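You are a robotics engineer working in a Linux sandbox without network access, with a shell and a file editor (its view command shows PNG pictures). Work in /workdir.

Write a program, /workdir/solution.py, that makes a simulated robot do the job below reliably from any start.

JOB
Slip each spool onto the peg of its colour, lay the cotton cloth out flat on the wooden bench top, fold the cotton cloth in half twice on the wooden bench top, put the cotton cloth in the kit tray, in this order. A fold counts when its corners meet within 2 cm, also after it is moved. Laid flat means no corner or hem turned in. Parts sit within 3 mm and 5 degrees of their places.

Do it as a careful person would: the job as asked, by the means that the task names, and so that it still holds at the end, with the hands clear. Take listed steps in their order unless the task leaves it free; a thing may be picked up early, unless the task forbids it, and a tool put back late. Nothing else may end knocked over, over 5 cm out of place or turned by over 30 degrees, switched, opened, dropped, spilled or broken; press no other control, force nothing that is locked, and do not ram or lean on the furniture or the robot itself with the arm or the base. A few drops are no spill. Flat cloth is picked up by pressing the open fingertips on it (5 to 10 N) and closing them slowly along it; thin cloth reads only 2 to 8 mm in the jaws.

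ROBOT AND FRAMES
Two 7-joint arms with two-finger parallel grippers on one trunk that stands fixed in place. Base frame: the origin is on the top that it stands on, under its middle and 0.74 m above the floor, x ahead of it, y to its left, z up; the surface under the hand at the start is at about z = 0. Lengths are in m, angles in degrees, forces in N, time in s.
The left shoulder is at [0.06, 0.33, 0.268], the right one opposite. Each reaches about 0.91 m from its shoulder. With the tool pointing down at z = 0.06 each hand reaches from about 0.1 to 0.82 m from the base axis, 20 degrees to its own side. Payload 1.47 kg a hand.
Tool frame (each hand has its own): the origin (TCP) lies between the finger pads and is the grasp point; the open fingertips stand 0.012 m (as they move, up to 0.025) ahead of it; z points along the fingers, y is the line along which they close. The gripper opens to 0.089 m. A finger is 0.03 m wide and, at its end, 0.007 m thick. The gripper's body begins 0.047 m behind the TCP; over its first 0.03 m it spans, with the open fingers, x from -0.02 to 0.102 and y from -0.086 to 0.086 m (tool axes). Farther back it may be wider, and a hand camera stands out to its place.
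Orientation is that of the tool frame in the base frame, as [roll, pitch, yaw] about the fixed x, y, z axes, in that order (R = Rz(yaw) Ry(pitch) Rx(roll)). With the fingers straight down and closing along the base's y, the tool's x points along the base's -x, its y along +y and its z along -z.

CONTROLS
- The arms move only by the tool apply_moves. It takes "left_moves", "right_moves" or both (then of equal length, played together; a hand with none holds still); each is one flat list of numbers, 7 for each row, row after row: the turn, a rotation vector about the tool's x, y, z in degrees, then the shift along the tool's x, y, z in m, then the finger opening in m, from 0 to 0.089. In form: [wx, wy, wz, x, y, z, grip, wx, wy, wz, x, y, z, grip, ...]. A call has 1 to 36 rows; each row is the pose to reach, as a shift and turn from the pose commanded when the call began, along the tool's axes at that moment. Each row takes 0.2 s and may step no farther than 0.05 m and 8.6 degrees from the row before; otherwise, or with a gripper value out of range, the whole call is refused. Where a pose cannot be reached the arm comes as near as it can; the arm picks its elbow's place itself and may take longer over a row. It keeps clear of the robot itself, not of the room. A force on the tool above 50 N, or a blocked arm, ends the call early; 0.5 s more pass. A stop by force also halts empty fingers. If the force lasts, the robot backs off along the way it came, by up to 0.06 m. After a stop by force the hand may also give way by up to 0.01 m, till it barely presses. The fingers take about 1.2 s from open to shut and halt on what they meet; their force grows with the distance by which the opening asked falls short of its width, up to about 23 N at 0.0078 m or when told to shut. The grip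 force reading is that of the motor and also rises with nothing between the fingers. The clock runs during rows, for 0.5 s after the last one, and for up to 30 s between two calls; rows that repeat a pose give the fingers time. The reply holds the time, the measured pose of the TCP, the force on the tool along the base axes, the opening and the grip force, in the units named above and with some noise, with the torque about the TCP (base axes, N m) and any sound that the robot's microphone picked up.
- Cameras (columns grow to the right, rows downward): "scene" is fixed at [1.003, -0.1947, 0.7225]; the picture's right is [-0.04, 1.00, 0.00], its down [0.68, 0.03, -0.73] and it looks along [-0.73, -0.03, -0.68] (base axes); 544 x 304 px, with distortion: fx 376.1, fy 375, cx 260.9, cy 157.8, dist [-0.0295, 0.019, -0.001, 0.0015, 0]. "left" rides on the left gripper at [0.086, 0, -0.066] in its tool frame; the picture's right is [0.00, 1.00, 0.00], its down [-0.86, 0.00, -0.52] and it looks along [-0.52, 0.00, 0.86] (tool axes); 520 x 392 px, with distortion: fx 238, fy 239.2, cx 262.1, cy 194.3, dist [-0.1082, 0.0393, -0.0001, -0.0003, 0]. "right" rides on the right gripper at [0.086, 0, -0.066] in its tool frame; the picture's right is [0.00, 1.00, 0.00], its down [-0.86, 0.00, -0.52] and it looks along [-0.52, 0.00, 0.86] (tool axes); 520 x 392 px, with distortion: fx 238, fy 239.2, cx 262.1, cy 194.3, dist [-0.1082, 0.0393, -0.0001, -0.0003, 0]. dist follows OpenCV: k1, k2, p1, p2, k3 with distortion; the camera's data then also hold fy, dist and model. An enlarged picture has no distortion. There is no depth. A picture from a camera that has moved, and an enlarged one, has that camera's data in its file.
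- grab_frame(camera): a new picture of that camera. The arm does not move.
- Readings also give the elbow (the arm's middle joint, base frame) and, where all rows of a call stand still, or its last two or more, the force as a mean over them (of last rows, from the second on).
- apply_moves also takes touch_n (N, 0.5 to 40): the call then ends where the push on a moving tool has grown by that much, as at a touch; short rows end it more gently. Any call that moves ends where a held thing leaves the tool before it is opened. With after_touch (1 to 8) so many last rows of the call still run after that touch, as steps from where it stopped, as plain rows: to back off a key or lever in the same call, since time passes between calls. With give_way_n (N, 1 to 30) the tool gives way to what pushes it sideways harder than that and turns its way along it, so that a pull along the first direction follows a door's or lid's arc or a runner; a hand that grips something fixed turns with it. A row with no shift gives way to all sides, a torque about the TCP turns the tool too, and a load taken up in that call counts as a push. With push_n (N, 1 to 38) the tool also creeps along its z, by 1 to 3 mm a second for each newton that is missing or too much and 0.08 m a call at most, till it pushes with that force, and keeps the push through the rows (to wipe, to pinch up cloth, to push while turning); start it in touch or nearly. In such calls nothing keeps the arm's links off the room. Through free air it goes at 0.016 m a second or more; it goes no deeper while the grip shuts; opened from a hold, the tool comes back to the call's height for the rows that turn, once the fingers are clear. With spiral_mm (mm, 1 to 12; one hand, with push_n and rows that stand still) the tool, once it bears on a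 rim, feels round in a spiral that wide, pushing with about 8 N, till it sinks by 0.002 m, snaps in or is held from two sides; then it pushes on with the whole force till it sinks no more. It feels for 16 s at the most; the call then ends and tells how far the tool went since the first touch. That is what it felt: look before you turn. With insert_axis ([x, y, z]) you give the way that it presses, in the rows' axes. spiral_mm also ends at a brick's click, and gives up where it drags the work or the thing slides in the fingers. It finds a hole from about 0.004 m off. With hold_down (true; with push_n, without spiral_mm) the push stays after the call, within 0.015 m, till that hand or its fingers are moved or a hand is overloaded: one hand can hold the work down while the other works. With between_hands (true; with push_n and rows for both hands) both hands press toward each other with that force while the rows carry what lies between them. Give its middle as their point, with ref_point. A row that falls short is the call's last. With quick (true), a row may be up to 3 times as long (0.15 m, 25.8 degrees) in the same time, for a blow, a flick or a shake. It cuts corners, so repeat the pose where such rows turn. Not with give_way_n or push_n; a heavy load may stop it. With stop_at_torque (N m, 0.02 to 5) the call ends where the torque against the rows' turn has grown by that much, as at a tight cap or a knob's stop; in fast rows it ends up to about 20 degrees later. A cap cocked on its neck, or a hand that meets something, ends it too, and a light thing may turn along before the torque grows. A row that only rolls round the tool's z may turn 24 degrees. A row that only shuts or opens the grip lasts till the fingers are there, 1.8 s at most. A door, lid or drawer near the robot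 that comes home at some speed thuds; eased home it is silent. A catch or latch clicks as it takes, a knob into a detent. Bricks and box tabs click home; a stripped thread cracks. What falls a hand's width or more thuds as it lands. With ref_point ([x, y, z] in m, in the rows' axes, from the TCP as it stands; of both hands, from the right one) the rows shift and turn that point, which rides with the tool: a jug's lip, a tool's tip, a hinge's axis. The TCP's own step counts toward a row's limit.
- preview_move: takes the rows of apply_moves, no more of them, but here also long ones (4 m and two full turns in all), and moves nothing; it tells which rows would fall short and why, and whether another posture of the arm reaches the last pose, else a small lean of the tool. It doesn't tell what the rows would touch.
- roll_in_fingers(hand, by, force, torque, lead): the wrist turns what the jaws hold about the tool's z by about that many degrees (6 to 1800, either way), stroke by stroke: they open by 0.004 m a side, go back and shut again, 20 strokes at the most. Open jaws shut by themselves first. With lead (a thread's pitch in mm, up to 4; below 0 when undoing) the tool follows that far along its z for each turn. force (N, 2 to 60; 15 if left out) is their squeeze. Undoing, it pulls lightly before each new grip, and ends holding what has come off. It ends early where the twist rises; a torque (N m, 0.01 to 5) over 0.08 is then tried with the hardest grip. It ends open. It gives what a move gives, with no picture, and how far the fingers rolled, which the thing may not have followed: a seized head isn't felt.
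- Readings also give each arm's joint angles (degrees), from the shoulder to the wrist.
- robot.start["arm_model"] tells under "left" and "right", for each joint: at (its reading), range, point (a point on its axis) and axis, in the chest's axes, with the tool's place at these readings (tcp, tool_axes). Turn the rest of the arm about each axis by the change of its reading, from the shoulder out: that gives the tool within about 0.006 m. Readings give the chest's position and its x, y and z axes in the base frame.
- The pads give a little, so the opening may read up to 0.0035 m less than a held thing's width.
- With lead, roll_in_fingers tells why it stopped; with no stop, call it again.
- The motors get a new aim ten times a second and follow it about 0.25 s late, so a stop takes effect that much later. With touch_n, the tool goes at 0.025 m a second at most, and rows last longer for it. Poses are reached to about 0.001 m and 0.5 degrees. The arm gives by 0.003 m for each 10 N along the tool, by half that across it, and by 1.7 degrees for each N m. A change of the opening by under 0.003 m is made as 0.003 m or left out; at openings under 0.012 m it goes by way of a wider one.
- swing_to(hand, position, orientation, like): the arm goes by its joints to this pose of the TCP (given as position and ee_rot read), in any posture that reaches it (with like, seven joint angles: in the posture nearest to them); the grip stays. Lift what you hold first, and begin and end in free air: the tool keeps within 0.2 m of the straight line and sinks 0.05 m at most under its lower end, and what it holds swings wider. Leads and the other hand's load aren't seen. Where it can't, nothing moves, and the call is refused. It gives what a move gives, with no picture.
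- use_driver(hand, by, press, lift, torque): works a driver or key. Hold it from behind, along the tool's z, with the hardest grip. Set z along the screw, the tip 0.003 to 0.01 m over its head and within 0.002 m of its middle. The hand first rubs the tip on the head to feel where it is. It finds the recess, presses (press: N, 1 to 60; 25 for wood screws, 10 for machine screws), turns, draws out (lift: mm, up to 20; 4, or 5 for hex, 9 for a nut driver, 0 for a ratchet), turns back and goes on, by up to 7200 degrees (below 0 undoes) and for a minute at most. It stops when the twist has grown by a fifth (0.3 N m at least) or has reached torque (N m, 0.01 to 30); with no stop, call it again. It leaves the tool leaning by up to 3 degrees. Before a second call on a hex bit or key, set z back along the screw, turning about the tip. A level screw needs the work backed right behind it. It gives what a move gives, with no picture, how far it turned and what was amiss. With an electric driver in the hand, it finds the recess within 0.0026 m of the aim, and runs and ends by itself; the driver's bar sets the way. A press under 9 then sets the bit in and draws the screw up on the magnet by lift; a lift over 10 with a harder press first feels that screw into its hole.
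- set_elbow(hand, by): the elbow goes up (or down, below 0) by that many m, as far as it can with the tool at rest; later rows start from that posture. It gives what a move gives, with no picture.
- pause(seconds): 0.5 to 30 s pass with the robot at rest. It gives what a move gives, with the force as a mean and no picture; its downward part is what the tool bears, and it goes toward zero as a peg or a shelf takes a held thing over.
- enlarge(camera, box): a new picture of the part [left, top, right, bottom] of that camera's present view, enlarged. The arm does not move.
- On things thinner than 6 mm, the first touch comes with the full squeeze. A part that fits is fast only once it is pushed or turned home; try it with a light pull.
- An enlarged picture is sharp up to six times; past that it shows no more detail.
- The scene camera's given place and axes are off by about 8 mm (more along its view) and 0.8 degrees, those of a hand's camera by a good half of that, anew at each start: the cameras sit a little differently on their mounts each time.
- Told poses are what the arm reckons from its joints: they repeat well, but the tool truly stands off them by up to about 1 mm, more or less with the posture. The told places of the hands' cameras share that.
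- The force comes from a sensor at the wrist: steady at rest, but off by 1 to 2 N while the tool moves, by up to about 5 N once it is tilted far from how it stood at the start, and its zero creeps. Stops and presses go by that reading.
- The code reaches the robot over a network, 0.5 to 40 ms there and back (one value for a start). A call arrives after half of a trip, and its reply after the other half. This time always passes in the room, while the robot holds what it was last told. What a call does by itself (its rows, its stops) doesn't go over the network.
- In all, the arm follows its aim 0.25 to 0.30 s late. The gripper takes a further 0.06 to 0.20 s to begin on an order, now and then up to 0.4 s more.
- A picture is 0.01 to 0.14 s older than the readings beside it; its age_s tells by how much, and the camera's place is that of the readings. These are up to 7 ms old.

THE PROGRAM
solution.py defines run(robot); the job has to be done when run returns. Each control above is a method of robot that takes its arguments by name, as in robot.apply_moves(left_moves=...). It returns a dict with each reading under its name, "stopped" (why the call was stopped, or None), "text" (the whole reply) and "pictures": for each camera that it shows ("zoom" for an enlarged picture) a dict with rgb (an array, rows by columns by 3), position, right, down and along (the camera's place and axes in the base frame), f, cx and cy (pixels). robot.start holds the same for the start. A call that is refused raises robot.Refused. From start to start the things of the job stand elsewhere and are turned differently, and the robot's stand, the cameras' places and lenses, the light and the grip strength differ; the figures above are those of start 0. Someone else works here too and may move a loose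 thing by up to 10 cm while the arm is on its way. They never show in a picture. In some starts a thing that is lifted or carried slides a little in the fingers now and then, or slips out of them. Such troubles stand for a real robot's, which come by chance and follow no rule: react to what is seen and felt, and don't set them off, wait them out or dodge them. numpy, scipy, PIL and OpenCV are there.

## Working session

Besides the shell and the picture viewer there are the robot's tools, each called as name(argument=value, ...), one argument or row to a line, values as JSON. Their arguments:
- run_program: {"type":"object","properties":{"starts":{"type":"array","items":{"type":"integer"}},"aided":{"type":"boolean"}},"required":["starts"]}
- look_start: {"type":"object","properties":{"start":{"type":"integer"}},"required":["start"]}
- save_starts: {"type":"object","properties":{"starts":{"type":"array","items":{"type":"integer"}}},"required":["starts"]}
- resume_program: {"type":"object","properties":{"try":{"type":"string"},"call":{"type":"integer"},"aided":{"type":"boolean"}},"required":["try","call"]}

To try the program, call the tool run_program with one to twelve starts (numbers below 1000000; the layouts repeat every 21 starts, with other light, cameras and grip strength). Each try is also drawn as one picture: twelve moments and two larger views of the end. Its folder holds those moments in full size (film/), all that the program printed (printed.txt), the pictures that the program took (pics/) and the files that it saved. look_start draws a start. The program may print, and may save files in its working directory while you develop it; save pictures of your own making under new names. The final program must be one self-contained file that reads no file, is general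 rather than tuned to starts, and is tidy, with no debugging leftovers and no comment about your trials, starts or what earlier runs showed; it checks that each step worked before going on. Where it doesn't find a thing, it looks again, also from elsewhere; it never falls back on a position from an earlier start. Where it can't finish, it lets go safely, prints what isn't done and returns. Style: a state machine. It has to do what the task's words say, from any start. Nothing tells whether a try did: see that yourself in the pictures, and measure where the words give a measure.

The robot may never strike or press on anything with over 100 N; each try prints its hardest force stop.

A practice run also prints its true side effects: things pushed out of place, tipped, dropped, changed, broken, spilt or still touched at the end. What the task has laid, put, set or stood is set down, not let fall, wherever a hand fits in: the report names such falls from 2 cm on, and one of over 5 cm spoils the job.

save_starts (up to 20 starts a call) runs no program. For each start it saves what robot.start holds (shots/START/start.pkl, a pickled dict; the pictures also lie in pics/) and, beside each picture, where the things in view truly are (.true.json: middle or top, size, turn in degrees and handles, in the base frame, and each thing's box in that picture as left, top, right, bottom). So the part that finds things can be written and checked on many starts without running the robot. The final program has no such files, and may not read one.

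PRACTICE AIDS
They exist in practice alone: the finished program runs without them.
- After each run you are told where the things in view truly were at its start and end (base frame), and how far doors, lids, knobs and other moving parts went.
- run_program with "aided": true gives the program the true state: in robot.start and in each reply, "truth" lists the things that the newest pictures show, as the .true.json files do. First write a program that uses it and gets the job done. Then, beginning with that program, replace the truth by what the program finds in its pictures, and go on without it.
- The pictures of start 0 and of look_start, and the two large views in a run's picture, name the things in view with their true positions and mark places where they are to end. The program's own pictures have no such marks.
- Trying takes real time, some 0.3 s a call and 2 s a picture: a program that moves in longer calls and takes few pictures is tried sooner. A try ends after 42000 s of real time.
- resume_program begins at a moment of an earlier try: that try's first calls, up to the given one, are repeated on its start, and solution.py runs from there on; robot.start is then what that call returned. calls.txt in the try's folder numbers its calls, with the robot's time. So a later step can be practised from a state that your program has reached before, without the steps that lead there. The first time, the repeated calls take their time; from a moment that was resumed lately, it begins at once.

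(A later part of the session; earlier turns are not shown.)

```bash
cd /workdir; cat src/b_sight.py src/c_kit.py
```

```text
# ---------------------------------------------------------------- pictures

class View:
    """A picture with the place of its camera. Its colours are scaled so that the bench's wood is (1, 1, 1).

    `fix` is the mounting error of the camera: a shift and a rotation vector in the frame of the tool.
    """

    def __init__(self, picture, tool, wood, fix=np.zeros(6)):
        self.picture, self.tool, self.wood = picture, tool, wood
        self.rgb = ((picture['rgb'] + 4.0) / wood).astype(np.float32)
        turn = tool @ Rotation.from_rotvec(fix[3:]).as_matrix() @ tool.T
        self.position = np.array(picture['position']) + tool @ fix[:3]
        self.axes = turn @ np.array([picture['right'], picture['down'], picture['along']], float).T
        self.matrix = np.array([[picture['f'], 0, picture['cx']], [0, picture.get('fy', picture['f']), picture['cy']], [0, 0, 1.0]])
        self.lens = np.array(picture.get('dist', np.zeros(5)), float)

    def placed(self, position, axes):
        other = copy.copy(self)
        other.position, other.axes = position, axes
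        return other

    def refixed(self, fix):
        plain = np.array([self.picture[k] for k in ('right', 'down', 'along')], float).T
        return self.placed(self.picture['position'] + self.tool @ fix[:3],
                           self.tool @ Rotation.from_rotvec(fix[3:]).as_matrix() @ self.tool.T @ plain)

    def project(self, points):
        seen = (np.asarray(points, float) - self.position) @ self.axes
        flat = seen[..., :2] / np.maximum(seen[..., 2:], 1e-3)
        x, y = np.moveaxis(np.clip(flat, -2, 2), -1, 0)
        k1, k2, p1, p2, k3 = self.lens
        r2 = x * x + y * y
        gain = 1 + r2 * (k1 + r2 * (k2 + r2 * k3))
        bent = np.stack([x * gain + 2 * p1 * x * y + p2 * (r2 + 2 * x * x), y * gain + p1 * (r2 + 2 * y * y) + 2 * p2 * x * y], -1)
        return bent * self.matrix.diagonal()[:2] + self.matrix[:2, 2]

    def ground(self, pixels):
        flat = cv2.undistortPoints(np.asarray(pixels, float).reshape(-1, 1, 2), self.matrix, self.lens)[:, 0]
        rays = np.c_[flat, np.ones(len(flat))] @ self.axes.T
        return self.position[:2] - rays[:, :2] * self.position[2] / np.minimum(rays[:, 2:], -1e-3)

    def sample(self, places, z):
        """The colours at these places (rows by columns by 2) and heights, and which of them are in the picture."""
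        pixels = self.project(np.dstack([places, np.broadcast_to(z, places.shape[:2])])).astype(np.float32)
        inside = np.all((pixels > 2) & (pixels < np.array(self.rgb.shape[1::-1]) - 3), axis=-1)
        rgb = cv2.remap(self.rgb, pixels[..., 0], pixels[..., 1], cv2.INTER_CUBIC)
        return np.where(inside[..., None], np.maximum(rgb, 0.02), np.float32(1)), inside


class Chart:
    """A raster over the bench: columns run along `heading`, rows along the direction 90 degrees to its left."""

    def __init__(self, centre, half, step, heading=0.0):
        self.centre, self.step = np.array(centre[:2], float), step
        self.axes = np.array([towards(heading), towards(heading + 90)])
        self.middle = np.round(np.broadcast_to(half, 2) / step)
        columns, rows = np.meshgrid(*(np.arange(2 * m + 1) for m in self.middle))
        self.points = self.place(np.stack([columns, rows], -1))

    def place(self, pixels):
        return self.centre + (np.asarray(pixels) - self.middle) * self.step @ self.axes

    def pixel(self, points):
        return (np.asarray(points) - self.centre) @ self.axes.T / self.step + self.middle

    def read(self, image, points):
        return ndimage.map_coordinates(image.astype(np.float32), np.moveaxis(self.pixel(points), -1, 0)[::-1], order=1)

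    def ring_mean(self, image, inner, outer):
        span = np.arange(-int(outer / self.step), int(outer / self.step) + 1) * self.step
        radius = np.hypot(span, span[:, None])
        ring = (radius >= inner) & (radius <= outer)
        return cv2.filter2D(image.astype(np.float32), -1, ring / ring.sum())

    def peaks(self, score, least, apart):
        best = (score > least) & (score == ndimage.maximum_filter(score, 2 * int(apart / self.step) + 1))
        found = []
        for point in self.points[best][np.argsort(-score[best])]:
            if all(dist(point, other) > apart for other in found):
                found.append(point)
        return found


def blur(image, sigma):
    return cv2.GaussianBlur(image.astype(np.float32), (0, 0), sigma)


def disc(radius):
    return cv2.getStructuringElement(cv2.MORPH_ELLIPSE, (2 * int(radius) + 1,) * 2)


def tint(rgb):
    return np.log(rgb[..., ::2] / rgb[..., 1:2])


def off_tint(rgb, wanted):
    return np.linalg.norm(tint(rgb) - wanted, axis=-1)


def is_wood(rgb):
    return (off_tint(rgb, (0, 0)) < 0.17) & (rgb[..., 1] > 0.4)


def wood_colour(rgb):
    """The colour of the wood in a raw picture, or None if there is too little of it."""
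    red, green, blue = np.moveaxis(blur(rgb, 1.5), -1, 0)
    wood = (red > 1.12 * blue) & (red > 1.02 * green) & (red < 1.5 * green) & (blue > 0.5 * red) & (red > 70) & (red < 250)
    return np.median(rgb[wood], axis=0) + 4.0 if wood.mean() > 0.2 else None


def wood_grain(chart, view):
    """The fine pattern of the wood as seen on the bench's plane, and where there is wood."""
    rgb, inside = view.sample(chart.points, 0.0)
    wood = cv2.erode((inside & is_wood(blur(rgb, 1))).astype(np.uint8), disc(2)).astype(np.float32)
    light = np.log(rgb[..., 1:].mean(-1))
    grain = (blur(light, 0.8) - blur(light * wood, 4) / (blur(wood, 4) + 1e-6)) * wood
    return np.clip(grain, -0.04, 0.04), wood > 0


def match_grain(chart, first, second, reach, size=14):
    """Patches of wood seen in both pictures: their places in each, and how firmly the grain pins them down."""
    (a, in_a), (b, in_b) = first, second
    both = cv2.blur((in_a & in_b).astype(np.float32), (2 * size + 1,) * 2)
    edge, found = size + reach, []
    for row, column in itertools.product(*(range(edge, length - edge, size) for length in a.shape)):
        if both[row, column] < 0.9:
            continue
        patch = a[row - size:row + size + 1, column - size:column + size + 1]
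        score = cv2.matchTemplate(b[row - edge:row + edge + 1, column - edge:column + edge + 1], patch, cv2.TM_CCOEFF_NORMED)
        i, j = np.unravel_index(score.argmax(), score.shape)
        if score[i, j] < 0.55 or not (0 < i < 2 * reach and 0 < j < 2 * reach):
            continue
        s = score[i - 1:i + 2, j - 1:j + 2].astype(float)
        cross = (s[2, 2] + s[0, 0] - s[2, 0] - s[0, 2]) / 4
        peak = -np.array([[s[1, 0] + s[1, 2] - 2 * s[1, 1], cross], [cross, s[0, 1] + s[2, 1] - 2 * s[1, 1]]])
        if np.linalg.eigvalsh(peak)[0] > 0.005:
            shift = np.linalg.solve(peak, [(s[1, 2] - s[1, 0]) / 2, (s[2, 1] - s[0, 1]) / 2]) + [j - reach, i - reach]
            found.append(([*chart.place([column, row]), 0], [*chart.place([column, row] + shift), 0],
                          np.linalg.cholesky(peak / (1.05 - s[1, 1])) / chart.step))
    return found


def calibrate(views, chart, bare):
    """The mounting error that makes the bare wood look the same in all views of a hand camera, or None."""
    fix = np.zeros(6)
    for reach in (12, 6, 3):
        now = [view.refixed(fix) for view in views]
        grains = [(grain, wood & bare) for grain, wood in (wood_grain(chart, view) for view in now)]
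        pairs = []
        for i, j in itertools.combinations(range(len(views)), 2):
            found = match_grain(chart, grains[i], grains[j], reach)
            if found:
                here, there, firm = map(np.array, zip(*found))
                pairs.append((i, j, now[i].project(here), now[j].project(there), firm))
        if not pairs:
            return None

        def misfit(guess):
            seen = [view.refixed(guess) for view in views]
            apart = [np.einsum('ni,nij->nj', seen[i].ground(a) - seen[j].ground(b), firm).ravel() for i, j, a, b, firm in pairs]
            return np.concatenate(apart + [guess / 0.04])

        for scale in (0.2 * reach, 0.05 * reach):
            fix = optimize.least_squares(misfit, fix, loss='cauchy', f_scale=scale, x_scale=0.01, ftol=1e-5).x
    return fix if np.sum(np.abs(misfit(fix)).reshape(-1, 2).max(1) < 0.4) > 60 else None


def bench_edges(views, chart):
    """The front and the right edge of the bench: beyond them, the wood of the floor shifts from view to view."""
    alike, power = 0.0, 0.0
    for (a, in_a), (b, in_b) in itertools.combinations([wood_grain(chart, view) for view in views], 2):
        alike, power = alike + a * b, power + (a * a + b * b) / 2 * (in_a & in_b)
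    vote = np.where(power > 0, blur(alike, 2) / (blur(power, 2) + 1e-9) - 0.4, -0.02)
    front, right = vote.shape[1] - 1, 0
    for _ in range(2):
        front = np.cumsum(vote[right:].sum(0)).argmax()
        right = len(vote) - 1 - np.cumsum(vote[::-1, :front].sum(1)).argmax()
    return chart.place([front, right]) + [-0.011, 0.015]


class Eyes:
    """The two hand cameras."""

    def __init__(self, rig):
        self.rig = rig
        self.fix = {hand: np.zeros(6) for hand in HANDS}
        self.wood, self.mount = {}, {}

    def _view(self, hand, picture):
        wood = wood_colour(picture['rgb'])
        if wood is not None:
            self.wood[hand] = wood
        return View(picture, self.rig.axes(hand), self.wood.get(hand, np.array([205.0, 171.0, 140.0])), self.fix[hand])

    def wide(self, hand):
        view = self._view(hand, self.rig.call('grab_frame', camera=hand)['pictures'][hand])
        plain = view.refixed(np.zeros(6))
        self.mount[hand] = plain.placed(view.tool.T @ (plain.position - self.rig.position(hand)), view.tool.T @ plain.axes)
        return view

    def close(self, hand, centre, half, heights=(0.0,)):
        """An enlarged picture of what lies within `half` of this place."""
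        mount, tool = self.mount[hand], self.rig.axes(hand)
        camera = mount.placed(self.rig.position(hand) + tool @ mount.position, tool @ mount.axes)
        pixels = camera.project([[*(centre[:2] + half * towards(a)), z] for a in range(0, 360, 30) for z in heights])
        frame = np.array(mount.rgb.shape[1::-1])
        size = frame * np.clip((np.ptp(pixels, axis=0) / frame).max(), 0.17, 1.0)
        corner = np.clip((pixels.min(0) + pixels.max(0) - size) / 2, 0, frame - size)
        if size[0] > 0.85 * frame[0]:
            return self.wide(hand)
        box = [int(v) for v in (*corner, *(corner + size))]
        return self._view(hand, self.rig.call('enlarge', camera=hand, box=box)['pictures']['zoom'])


# ---------------------------------------------------------------- finding the tray and the spools

COLOURS = {'purple': (0.11, 0.72), 'green': (-0.62, -0.12), 'yellow': (0.01, -0.61), 'red': (0.62, 0.08)}
CREAM = (-0.1, 0.02)
TRAY_FLOOR, SPOOL_TOP = 0.006, 0.048
PEG_PITCH = 0.06


def fit_circle(chart, inner, centre, radius, slack):
    """The middle of a circle of about this radius within which `inner` is high."""
    rays = np.array([towards(a) for a in range(0, 360, 6)])
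    for reach in (slack, slack / 2):
        radii = radius + np.linspace(-reach, reach, 41)
        fall = -np.gradient(chart.read(inner, centre + rays[:, None] * radii[:, None]), axis=1)
        edge, terms = radii[fall.argmax(1)], np.c_[rays, np.ones(len(rays))]
        weight = sharp = np.clip(fall.max(1), 1e-6, np.median(fall.max(1)) + 1e-6)
        for _ in range(8):
            fit = np.linalg.lstsq(terms * weight[:, None], edge * weight, rcond=None)[0]
            weight = sharp / np.hypot(1, (terms @ fit - edge) / 0.0003)
        centre, radius = centre + fit[:2], fit[2]
    return centre


def find_spools(view, centre, half, z=SPOOL_TOP):
    """Upright spools with their top at this height: an even cream ring round a dark hole."""
    chart = Chart(centre, half, float(np.clip(half / 200, 0.0004, 0.0012)))
    rgb, inside = view.sample(chart.points, z)
    light = np.log(blur(rgb, 0.7).min(-1))
    ring = chart.ring_mean(light, 0.0075, 0.0135)
    rough = np.sqrt(np.maximum(chart.ring_mean(light ** 2, 0.0075, 0.0135) - ring ** 2, 0))
    cream = (off_tint(chart.ring_mean(rgb, 0.0075, 0.0135), CREAM) < 0.15) & (chart.ring_mean(inside, 0, 0.0135) > 0.99)
    score = np.minimum(ring - chart.ring_mean(light, 0, 0.004), 0.9) - 3 * rough
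    return [fit_circle(chart, -blur(np.exp(light), 1), point, 0.005, 0.0025) for point in chart.peaks(score * cream, 0.15, 0.02)]


def find_discs(view, centre, half):
    """The coloured discs at the feet of empty pegs, as (place, colour)."""
    chart = Chart(centre, half, float(np.clip(half / 150, 0.0005, 0.0015)))
    rgb = blur(view.sample(chart.points, TRAY_FLOOR + 0.001)[0], 1)
    found = []
    for colour, wanted in COLOURS.items():
        match = off_tint(rgb, wanted) < 0.3
        score = chart.ring_mean(match, 0, 0.018) - chart.ring_mean(match, 0.024, 0.03)
        for point in chart.peaks(score, 0.72, 0.03):
            found.append((fit_circle(chart, tint(rgb) @ unit(wanted), point, 0.021, 0.004), colour))
    return found


def twine_colour(view, spot):
    """The colour on the side of an upright spool that faces the camera, or None."""
    facing = bearing(view.position[:2] - spot)
    around = np.array([[spot + 0.014 * towards(facing + a) for a in range(-50, 51, 5)]] * 12)
    rgb = view.sample(around, np.linspace(TRAY_FLOOR + 0.006, SPOOL_TOP - 0.01, 12)[:, None])[0]
    shares = {colour: np.mean(off_tint(rgb, wanted) < 0.33) for colour, wanted in COLOURS.items()}
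    colour = max(shares, key=shares.get)
    return colour if shares[colour] > 0.3 else None


class Tray:
    """The kit tray, placed by its row of pegs. `across` points from the pegs to the large compartment."""

    def __init__(self, pegs, colours, across):
        self.pegs, self.colours = dict(zip(colours, pegs)), colours
        self.along = unit(pegs[-1] - pegs[0])
        self.across = perp(self.along) * np.sign(perp(self.along) @ across)
        self.row = np.mean(pegs, axis=0)
        self.centre = self.row + 0.1275 * self.across
        self.bay = self.row + 0.159 * self.across
        self.filled, self.loose = [], []

    def distance(self, points):
        """How far these points are outside the tray."""
        local = np.abs((np.asarray(points) - self.centre) @ np.array([self.along, self.across]).T)
        return np.linalg.norm(np.maximum(local - [0.131, 0.161], 0), axis=-1)


def find_tray(view, centre, half, before=None):
    """The tray with its filled pegs and loose spools, or None. `before` tells the colours of pegs that are covered."""
    spools = find_spools(view, centre, half)
    marks = [(point, colour) for point, colour in find_discs(view, centre, half) if all(dist(point, s) > 0.012 for s in spools)]
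    marks += [(point, None) for point in spools if before]
    best, most = None, 2.5
    for ((a, _), (b, _)), (i, j) in itertools.product(itertools.permutations(marks, 2), itertools.combinations(range(4), 2)):
        if abs(dist(a, b) - (j - i) * PEG_PITCH) > 0.01:
            continue
        slots = a + np.outer(np.arange(4) - i, (b - a) / (j - i))
        hits = {k: mark for k, slot in enumerate(slots) for mark in marks if dist(mark[0], slot) < 0.007}
        colours = before.colours if before else [colour for _, colour in hits.values()]
        if len(set(colours)) < 4 or any(colour not in (None, colours[k]) for k, (_, colour) in hits.items()):
            continue
        step, first = np.polyfit(list(hits), [point for point, _ in hits.values()], 1)
        pegs = first + np.outer(np.arange(4) - 1.5, unit(step) * PEG_PITCH) + 1.5 * step
        loose = [s for s in spools if np.linalg.norm(pegs - s, axis=1).min() > 0.007]
        if before:
            side = perp(step) * np.sign(perp(before.along) @ before.across)
            worth = len(hits) - dist(pegs, list(before.pegs.values()))
        else:
            side, worth = sum((s - first for s in loose), np.zeros(2)), len(hits) * bool(loose)
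        if worth > most:
            best, most = Tray(pegs, colours, side), worth
            best.filled, best.loose = [colours[k] for k, (_, colour) in hits.items() if colour is None], loose
    return best
```

```bash
cd /workdir; cat src/d_outline.py
```

```text
# ---------------------------------------------------------------- finding the cloth

BLUE = (-0.35, 0.62)
SIZE = 0.355
STRIPE_PITCH = 0.0236

Corner = collections.namedtuple('Corner', 'place index inward onward clean')
Corner.__doc__ = """A point of the outline, with the directions of the outline before and after it, both leading away from it."""


def fit_line(points):
    """A point and a direction; strays count little."""
    line = cv2.fitLine((points * 1000).astype(np.float32), cv2.DIST_FAIR, 1.0, 0.01, 0.01).ravel().astype(float)
    return line[2:] / 1000, line[:2] * np.sign(line[:2] @ (points[-1] - points[0]) + 1e-12)


def crossing(first, second):
    (a, u), (b, v) = first, second
    return a + u * ((b - a) @ perp(v)) / (u @ perp(v))


def cloth_mask(chart, view):
    """Where blue cloth and its white stripes are, and where the picture shows nothing of the bench."""
    rgb, inside = view.sample(chart.points, 0.003)
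    rgb = blur(rgb, 0.6)
    red, blue = np.moveaxis(tint(rgb), -1, 0)
    dyed = cv2.morphologyEx(((blue - red > 0.68) & (red < -0.15) & (blue > 0.35)).astype(np.uint8), cv2.MORPH_OPEN, disc(1))
    black = cv2.morphologyEx(((rgb[..., 2] < 0.45) & (dyed == 0)).astype(np.uint8), cv2.MORPH_OPEN, disc(0.004 / chart.step))
    near = cv2.dilate(dyed, disc(0.014 / chart.step)) > 0
    mask = near & (blue - red > 0.3) & (red < -0.08) & (blue > 0.1) & (black == 0)
    return rgb, cv2.morphologyEx(mask.astype(np.uint8), cv2.MORPH_OPEN, disc(1)), ~inside | (black > 0)


class Cloth:
    """The cloth as seen from above: its outline (anticlockwise, a point each millimetre) and the run of its stripes."""

    def __init__(self, view, centre, half):
        self.view, self.chart = view, Chart(centre, half, max(0.001, half / 350))
        rgb, mask, hidden = cloth_mask(self.chart, view)
        contours = cv2.findContours(mask, cv2.RETR_EXTERNAL, cv2.CHAIN_APPROX_NONE)[0]
        contour = max(contours, key=cv2.contourArea, default=np.zeros((1, 1, 2), np.int32))
        self.area = cv2.contourArea(contour) * self.chart.step ** 2
        if self.area < 0.001:
            raise Trouble('the cloth is not in view')
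        self.mask = cv2.drawContours(np.zeros_like(mask), [contour], -1, 1, -1)
        self.centre = self.chart.points[self.mask > 0].mean(0)
        line = ndimage.gaussian_filter1d(self.chart.place(contour[::-1, 0]), 1.2, axis=0, mode='wrap')
        run = np.r_[0, np.cumsum(np.linalg.norm(np.diff(line, axis=0), axis=1))]
        self.outline = np.array([np.interp(np.arange(0, run[-1], 0.001), run, axis) for axis in line.T]).T
        hidden = cv2.dilate(np.pad(hidden[1:-1, 1:-1], 1, constant_values=True).astype(np.uint8), disc(4))
        self.cut = self.chart.read(hidden, self.outline) > 0
        self.white = blur(np.log(rgb[..., 0] / rgb[..., 2]), 0.8)
        down, right = np.gradient(self.white)
        core = cv2.erode(self.mask, disc(0.0055 / self.chart.step))
        self.flow = np.array([down ** 2 - right ** 2, -2 * down * right, down ** 2 + right ** 2]) * core

    def along(self, first, last):
        return self.outline[np.arange(first, last, np.sign(last - first)) % len(self.outline)]

    def stripes(self, centre, radius):
        """The direction of the stripes near this place, and how well they agree on it (0 to 1)."""
        near = cv2.circle(np.zeros_like(self.mask), np.round(self.chart.pixel(centre)).astype(int), int(radius / self.chart.step), 1, -1)
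        flow = self.flow[:, near > 0].sum(1)
        return towards(bearing(flow) / 2), np.hypot(*flow[:2]) / (flow[2] + 1e-9)

    def corners(self):
        """The points where the outline turns. A clean one is square, with straight edges and stripes along one of them."""
        before, after = (np.roll(self.outline, k, axis=0) - self.outline for k in (20, -20))
        angle = np.degrees(np.arctan2(after[:, 0] * before[:, 1] - after[:, 1] * before[:, 0], np.sum(after * before, axis=1))) % 360
        found = []
        for i in np.flatnonzero((angle < 140) & (angle == ndimage.minimum_filter1d(angle, 31, mode='wrap'))):
            if self.cut[np.arange(i - 25, i + 25) % len(self.cut)].any():
                continue
            arms = [self.along(i + 5 * way, i + 42 * way) for way in (-1, 1)]
            lines = [fit_line(arm) for arm in arms]
            (_, inward), (_, onward) = lines
            crooked = max(np.std((arm - point) @ perp(way)) for arm, (point, way) in zip(arms, lines))
            run, even = self.stripes(self.outline[i] + 0.022 * (inward + onward), 0.02)
            askew = min(abs(run @ inward), abs(run @ onward))
            clean = even * np.exp(-(inward @ onward / 0.35) ** 2 - (crooked / 0.002) ** 2 - (askew / 0.35) ** 2)
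            place = crossing(*lines) if clean > 0.4 else self.outline[i]
            found.append(Corner(place, i, inward, onward, float(clean)))
        return found

    def hems(self):
        """Pairs of corners that may end one hem across the stripes, the likeliest first, as (worth, first, second)."""
        count = len(self.outline)
        tangent = np.roll(self.outline, -5, axis=0) - np.roll(self.outline, 5, axis=0)
        doubled = 2 * np.arctan2(tangent[:, 1], tangent[:, 0])
        flow = [self.chart.read(blur(part, 0.005 / self.chart.step), self.outline) for part in self.flow]
        square = -(flow[0] * np.cos(doubled) + flow[1] * np.sin(doubled)) / (flow[2] + 1e-9)
        found = []
        for a, b in itertools.permutations(self.corners(), 2):
            arc = np.arange(a.index, a.index + (b.index - a.index) % count) % count
            if dist(a.place, b.place) < 0.11:
                continue
            worth = np.sum(square[arc] + 0.2) / 355 - max(len(arc) - 380, 0) / 100
            for corner, hem in ((a, a.onward), (b, b.inward)):
                run = self.stripes(corner.place + 0.022 * (corner.inward + corner.onward), 0.02)[0]
                worth += corner.clean * (0.5 if abs(run @ hem) < 0.7 else 0.15)
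            found.append((worth, a, b))
        return sorted(found, key=lambda pair: -pair[0])

    def frame(self):
        """The four straight edges nearest to the outline: their crossings (anticlockwise), and how far the outline falls short of each."""
        box = cv2.boxPoints(cv2.minAreaRect((self.outline * 1000).astype(np.float32))) / 1000
        nearest = sorted(np.linalg.norm(self.outline - corner, axis=1).argmin() for corner in box)
        lines = []
        for first, last in zip(nearest, nearest[1:] + [nearest[0] + len(self.outline)]):
            if last - first < 40:
                return None
            lines.append(fit_line(self.along(first + 10, last - 10)))
        if any(abs(lines[k - 1][1] @ lines[k][1]) > 0.5 for k in range(4)):
            return None
        corners = np.array([crossing(lines[k - 1], lines[k]) for k in range(4)])
        return corners, np.array([np.linalg.norm(self.outline - corner, axis=1).min() for corner in corners])
```

```bash
cd /workdir; cat dev/lib12.py | sed -n 1,260p
```

```text
def pick_yaw(g,h,q,closing,q2=None,turn=0):
    def cost(y):
        a=wrap(y-g.arm[h].azimuth(q)-180)
        return abs(a) if q2 is None else max(abs(a),abs(a+turn-wrap(g.arm[h].azimuth(q2)-g.arm[h].azimuth(q))))
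    return min((closing+90,closing-90),key=cost)
def pinch(g, spots, op, force=7, least=0.0014, lean=(0,0), z=0.031, lift=True):
    g.go({h:[dict(p=[*q,0.10],yaw=y,grip=op,lean=(0,0),ease=True),dict(z=z+0.014,lean=lean),dict(z=z)] for h,(q,y) in spots.items()})
    g.move({h:[dict(rows=4+int(force/6)),dict(grip=0.0)] for h in spots},push_n=force)
    if max(g.width(h) for h in spots)>0.02: log('RECLOSE'); g.move({h:[dict(rows=2,grip=g.width(h)),dict(grip=0.0)] for h in spots},push_n=force)
    w0=[g.width(h) for h in spots]; f0=[g.squeeze(h) for h in spots]
    g.move({h:dict(by=[0,0,0.012+force*0.0003],grip=0.0,rows=2) for h in spots})
    log('PINCH',''.join(h[0] for h in spots),round(op,3),force,'w0',w0,f0,'w',[g.width(h) for h in spots],[g.squeeze(h) for h in spots])
    return [h for h in spots if g.width(h)<least]
def unpinch(g,hs,op):
    g.move({h:[dict(z=0.029)] for h in hs})
    g.move({h:[dict(rows=3),dict(grip=op+0.004,rows=3)] for h in hs},push_n=3)
    g.move({h:[dict(z=0.08,ease=True)] for h in hs})
def stretch(g):
    g.move({'left':dict(by=[0,0.09,0],ease=True)},touch_n=1.2)
    w=g.position('left')[1]-g.position('right')[1]; log('span',w); show('taut')
    return w-0.003
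def lay(g, yc, x0, x1, yaws, span, mode, top=0.355):
    s=np.sign(x1-x0); xm=0.40+0.12*(s<0)
    g.go({h:[dict(z=0.10,ease=True),dict(p=[xm,yc+SIDE[h]*span/2,top+0.02],yaw=yaws[h],lean=(0,0),ease=True)] for h in HANDS})
    w=stretch(g)
    P=lambda h,x,z:[x,yc+SIDE[h]*w/2,z]
    ln=(22*s,0) if mode in (2,3) else (0,0); zf=0.028 if mode in (2,3) else 0.029; dx=-s*0.009*(mode in (2,3))
    end=lambda h:([dict(p=P(h,x1+dx+s*0.012,0.085),lean=ln,step=0.035,ease=True),dict(p=P(h,x1+dx+s*0.012,0.065),lean=ln,step=0.02,ease=True),dict(p=P(h,x1+dx-s*0.022,zf),lean=ln,step=0.016,ease=True)] if mode in (1,3) else
                  [dict(p=P(h,x1+dx-s*0.005,0.075),lean=ln,step=0.035,ease=True),dict(p=P(h,x1+dx-s*0.005,zf),lean=ln,step=0.02,ease=True)])
    g.go({h:[dict(p=P(h,x0,top+0.01),lean=(0,0),step=0.025,ease=True),dict(rows=6),dict(p=P(h,x0+s*0.02,top-0.02),lean=(0,0),step=0.02,ease=True),dict(p=P(h,x0+s*0.07,top-0.05),lean=(0,0),step=0.025,ease=True)]+end(h) for h in HANDS})
    show('down')
    g.move({h:[dict(grip=0.02 if mode in (2,3) else 0.04,by=[s*0.008,0,0.002],rows=2),dict(by=[0,0,0.04]),dict(z=0.10,lean=(0,0),ease=True),dict(p=P(h,0.42,0.2),lean=(0,0),ease=True)] for h in HANDS})
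def view(g,tag,yc):
    g.go({'left':dict(p=[0.40,yc+0.36,0.28],lean=(0,0),yaw=180,ease=True),'right':dict(p=[0.385,yc,0.40],yaw=180,lean=(16,0),ease=True,grip=0.06)})
    zoom(g,'right',[110,10,410,236],tag); show(tag)
    g.go({'right':dict(p=[0.43,yc-0.17,0.25],lean=(0,0),ease=True),'left':dict(p=[0.43,yc+0.2,0.25],ease=True)})
    for h in HANDS: g.level(h)
def ends(s):
    c=tcorners(); order=np.argsort(-s*c[:,0]); lead=order[:2][np.argsort(-c[order[:2],1])]; rest=order[2:][np.argsort(-c[order[2:],1])]
    return c[lead][:,:2],c[rest][:,:2]
def smooth(g,s,force):
    lead,rest=ends(s); e=unit(rest[0]-rest[1]); n=perp(e); n*=s*np.sign(n[0])
    start={h:lead[i]-n*0.013-e*SIDE[h]*0.016 for i,h in enumerate(HANDS)}
    goal={h:rest[i]+n*(0.35-0.013+0.012)-e*SIDE[h]*(0.016-0.008) for i,h in enumerate(HANDS)}
    log('smooth',{h:(goal[h]-start[h]).round(3).tolist() for h in HANDS})
    lean={h:g.arm[h].ease(np.array([*goal[h],0.03,180,0,0,0]),21)[4:6] for h in HANDS}
    g.go({h:[dict(tip=[*start[h],0.05],yaw=180,grip=0.006,lean=lean[h],ease=True),dict(tip=[*start[h],0.007],lean=lean[h],step=0.03)] for h in HANDS})
    g.move({h:[dict(rows=4),dict(by=[*(goal[h]-start[h]),0],step=0.008,rows=3)] for h in HANDS},push_n=force)
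    g.move({h:[dict(by=[0,0,0.02]),dict(z=0.10,ease=True),dict(p=[0.42,g.position(h)[1],0.2],lean=(0,0),ease=True)] for h in HANDS})
def spot(op,c,hem,side,extra=0):
    return c[:2]+hem*(0.014+extra)+side*(op/2+0.005+extra),bearing(side)

def spread(tag):
    c=tcorners(); d=max(dist(a,b) for a in c for b in c); log('SPREAD',tag,round(d*1000)); show(tag); return d
def pinch1(g,h,q,closing,op,force,tilt=(0,0),shift=None,ztip=0.014):
    y=pick_yaw(g,h,q,closing)
    g.go({h:[dict(p=[*q,0.10],yaw=y,grip=op,lean=(0,0),ease=True),dict(tip=[*q,ztip+0.015],lean=tilt),dict(tip=[*q,ztip],lean=tilt)]})
    if shift is None: g.move({h:[dict(rows=5+int(force/6)),dict(grip=0.0)]},push_n=force)
    else:
        n=int(op/0.012)
        g.move({h:[dict(rows=5+int(force/6)),dict(grip=0.0,by=[*shift,0],rows=n),dict(rows=2)]},push_n=force)
    for _ in range(2):
        if g.width(h)>0.018: log('RECLOSE',g.width(h)); g.move({h:[dict(rows=2,grip=g.width(h)),dict(grip=0.0)]},push_n=force)
    w0,f0=g.width(h),g.squeeze(h)
    g.move({h:dict(by=[0,0,0.012+force*0.0003],grip=0.0,rows=2)})
    log('PINCH1',op,force,'w0',w0,f0,'w',g.width(h),g.squeeze(h))
    return y
def draglay(g,h,end,t,L,long,lean,zf=0.031):
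    P=lambda s,hh:[*(end-t*s),zf+hh]
    if long: path=[(L+0.17,L+0.025),(L-0.03,L-0.035),(L*0.45,L*0.55),(0.025,0.03),(0,0)]
    else: path=[(L+0.045,L+0.025),(L-0.03,L-0.01),(L*0.5,L*0.72),(0.03,L*0.3),(0,0)]
    lns=[0,0,0.4*lean,lean,lean]
    g.go({h:[dict(z=zf+L+0.03,step=0.03,lean=(0,0),ease=True),dict(p=P(*path[0]),step=0.03,lean=(0,0),ease=True),dict(rows=4)]}); show('hanging')
    g.go({h:[dict(p=P(*p),lean=t*l,step=0.022,ease=True) for p,l in list(zip(path,lns))[1:]]})
def duo(mid,phi,span,z,lean=(0,0),splay=4,flip={'left':0,'right':0},key='p',**kw):
    d=towards(phi)
    return {h:dict({key:[*(mid+SIDE[h]*d*span/2),z]},yaw=phi+180*(h=='left')+flip[h],lean=np.array(lean)-SIDE[h]*splay*d,**kw) for h in HANDS}
def chain(*steps): return {h:[s[h] for s in steps] for h in HANDS}
def pinch2(g,mid,phi,span,op,force,tilt=(0,0),shift=None,ztip=0.014,splay=4,**k):
    g.go({h:dict(w,p=[mid[0],mid[1]+SIDE[h]*0.17,0.2]) for h,w in duo(mid,phi,span,0.2,grip=op,ease=True,**k).items()})
    for h in HANDS: g.level(h)
    g.go(chain(duo(mid,phi,span+0.03,0.12,grip=op,splay=splay+3,**k),duo(mid,phi,span,ztip+0.015,tilt,key='tip',splay=splay,**k),duo(mid,phi,span,ztip,tilt,key='tip',splay=splay,**k)))
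    if shift is None: g.move({h:[dict(rows=5+int(force/6)),dict(grip=0.0)] for h in HANDS},push_n=force)
    else: g.move({h:[dict(rows=5+int(force/6)),dict(grip=0.0,by=[*shift,0],rows=int(op/0.012)),dict(rows=2)] for h in HANDS},push_n=force)
    for _ in range(2):
        if max(g.width(h) for h in HANDS)>0.018: log('RECLOSE'); g.move({h:[dict(rows=2,grip=g.width(h)*(g.width(h)>0.018)),dict(grip=0.0)] for h in HANDS},push_n=force)
    g.move({h:dict(by=[0,0,0.012+force*0.0003],grip=0.0,rows=2) for h in HANDS})
    for h in HANDS: log('PINCH1',op,force,'w',g.width(h),g.squeeze(h))
def lay2(g,m0,ph0,end,ph,t,span,hang,lean,zf=0.028,slope=0.26,**kw):
    z0=hang+0.0245; run_in=hang-0.01+0.027/slope; start=end-t*run_in; top=z0+0.015; n=1+int(abs(ph-ph0)/15)
    g.go(chain(duo(m0,ph0,span,top+0.015,step=0.025,ease=True,**kw),*[duo(m0+(start-m0)*(k/n)**2,ph0+(ph-ph0)*k/n,span,top+0.015,step=0.025,ease=True,**kw) for k in range(1,n+1)],duo(start,ph,span,top,ease=True,rows=5,**kw))); show('hanging')
    path=[(hang-0.01,z0-0.012,0),(0.55*hang,0.0245+0.65*hang,0.3),(0.015,zf+0.02,1),(0,zf,1)]
    g.go(chain(*[duo(end-t*s,ph,span,hh,t*lean*k,step=0.022,ease=k<0.3,**kw) for s,hh,k in path]))
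def view2(g,tag,c):
    for h in ('left','right'):
        away=dict(by=[0,SIDE[h]*0.10,0.06],lean=(0,0),ease=True)
        if g.can({h:away}): g.go({h:away})
    for h in HANDS: g.level(h)
    g.go({'left':dict(p=[0.40,c[1]+0.40,0.28],lean=(0,0),yaw=180,ease=True),'right':dict(p=[0.385,c[1],0.36],yaw=180,lean=(16,0),ease=True,grip=0.06)})
    zoom(g,'right',[110,10,410,236],tag); show(tag)
    g.go({'right':dict(p=[0.43,c[1]-0.17,0.25],lean=(0,0),ease=True)})
    for h in HANDS: g.level(h)
```

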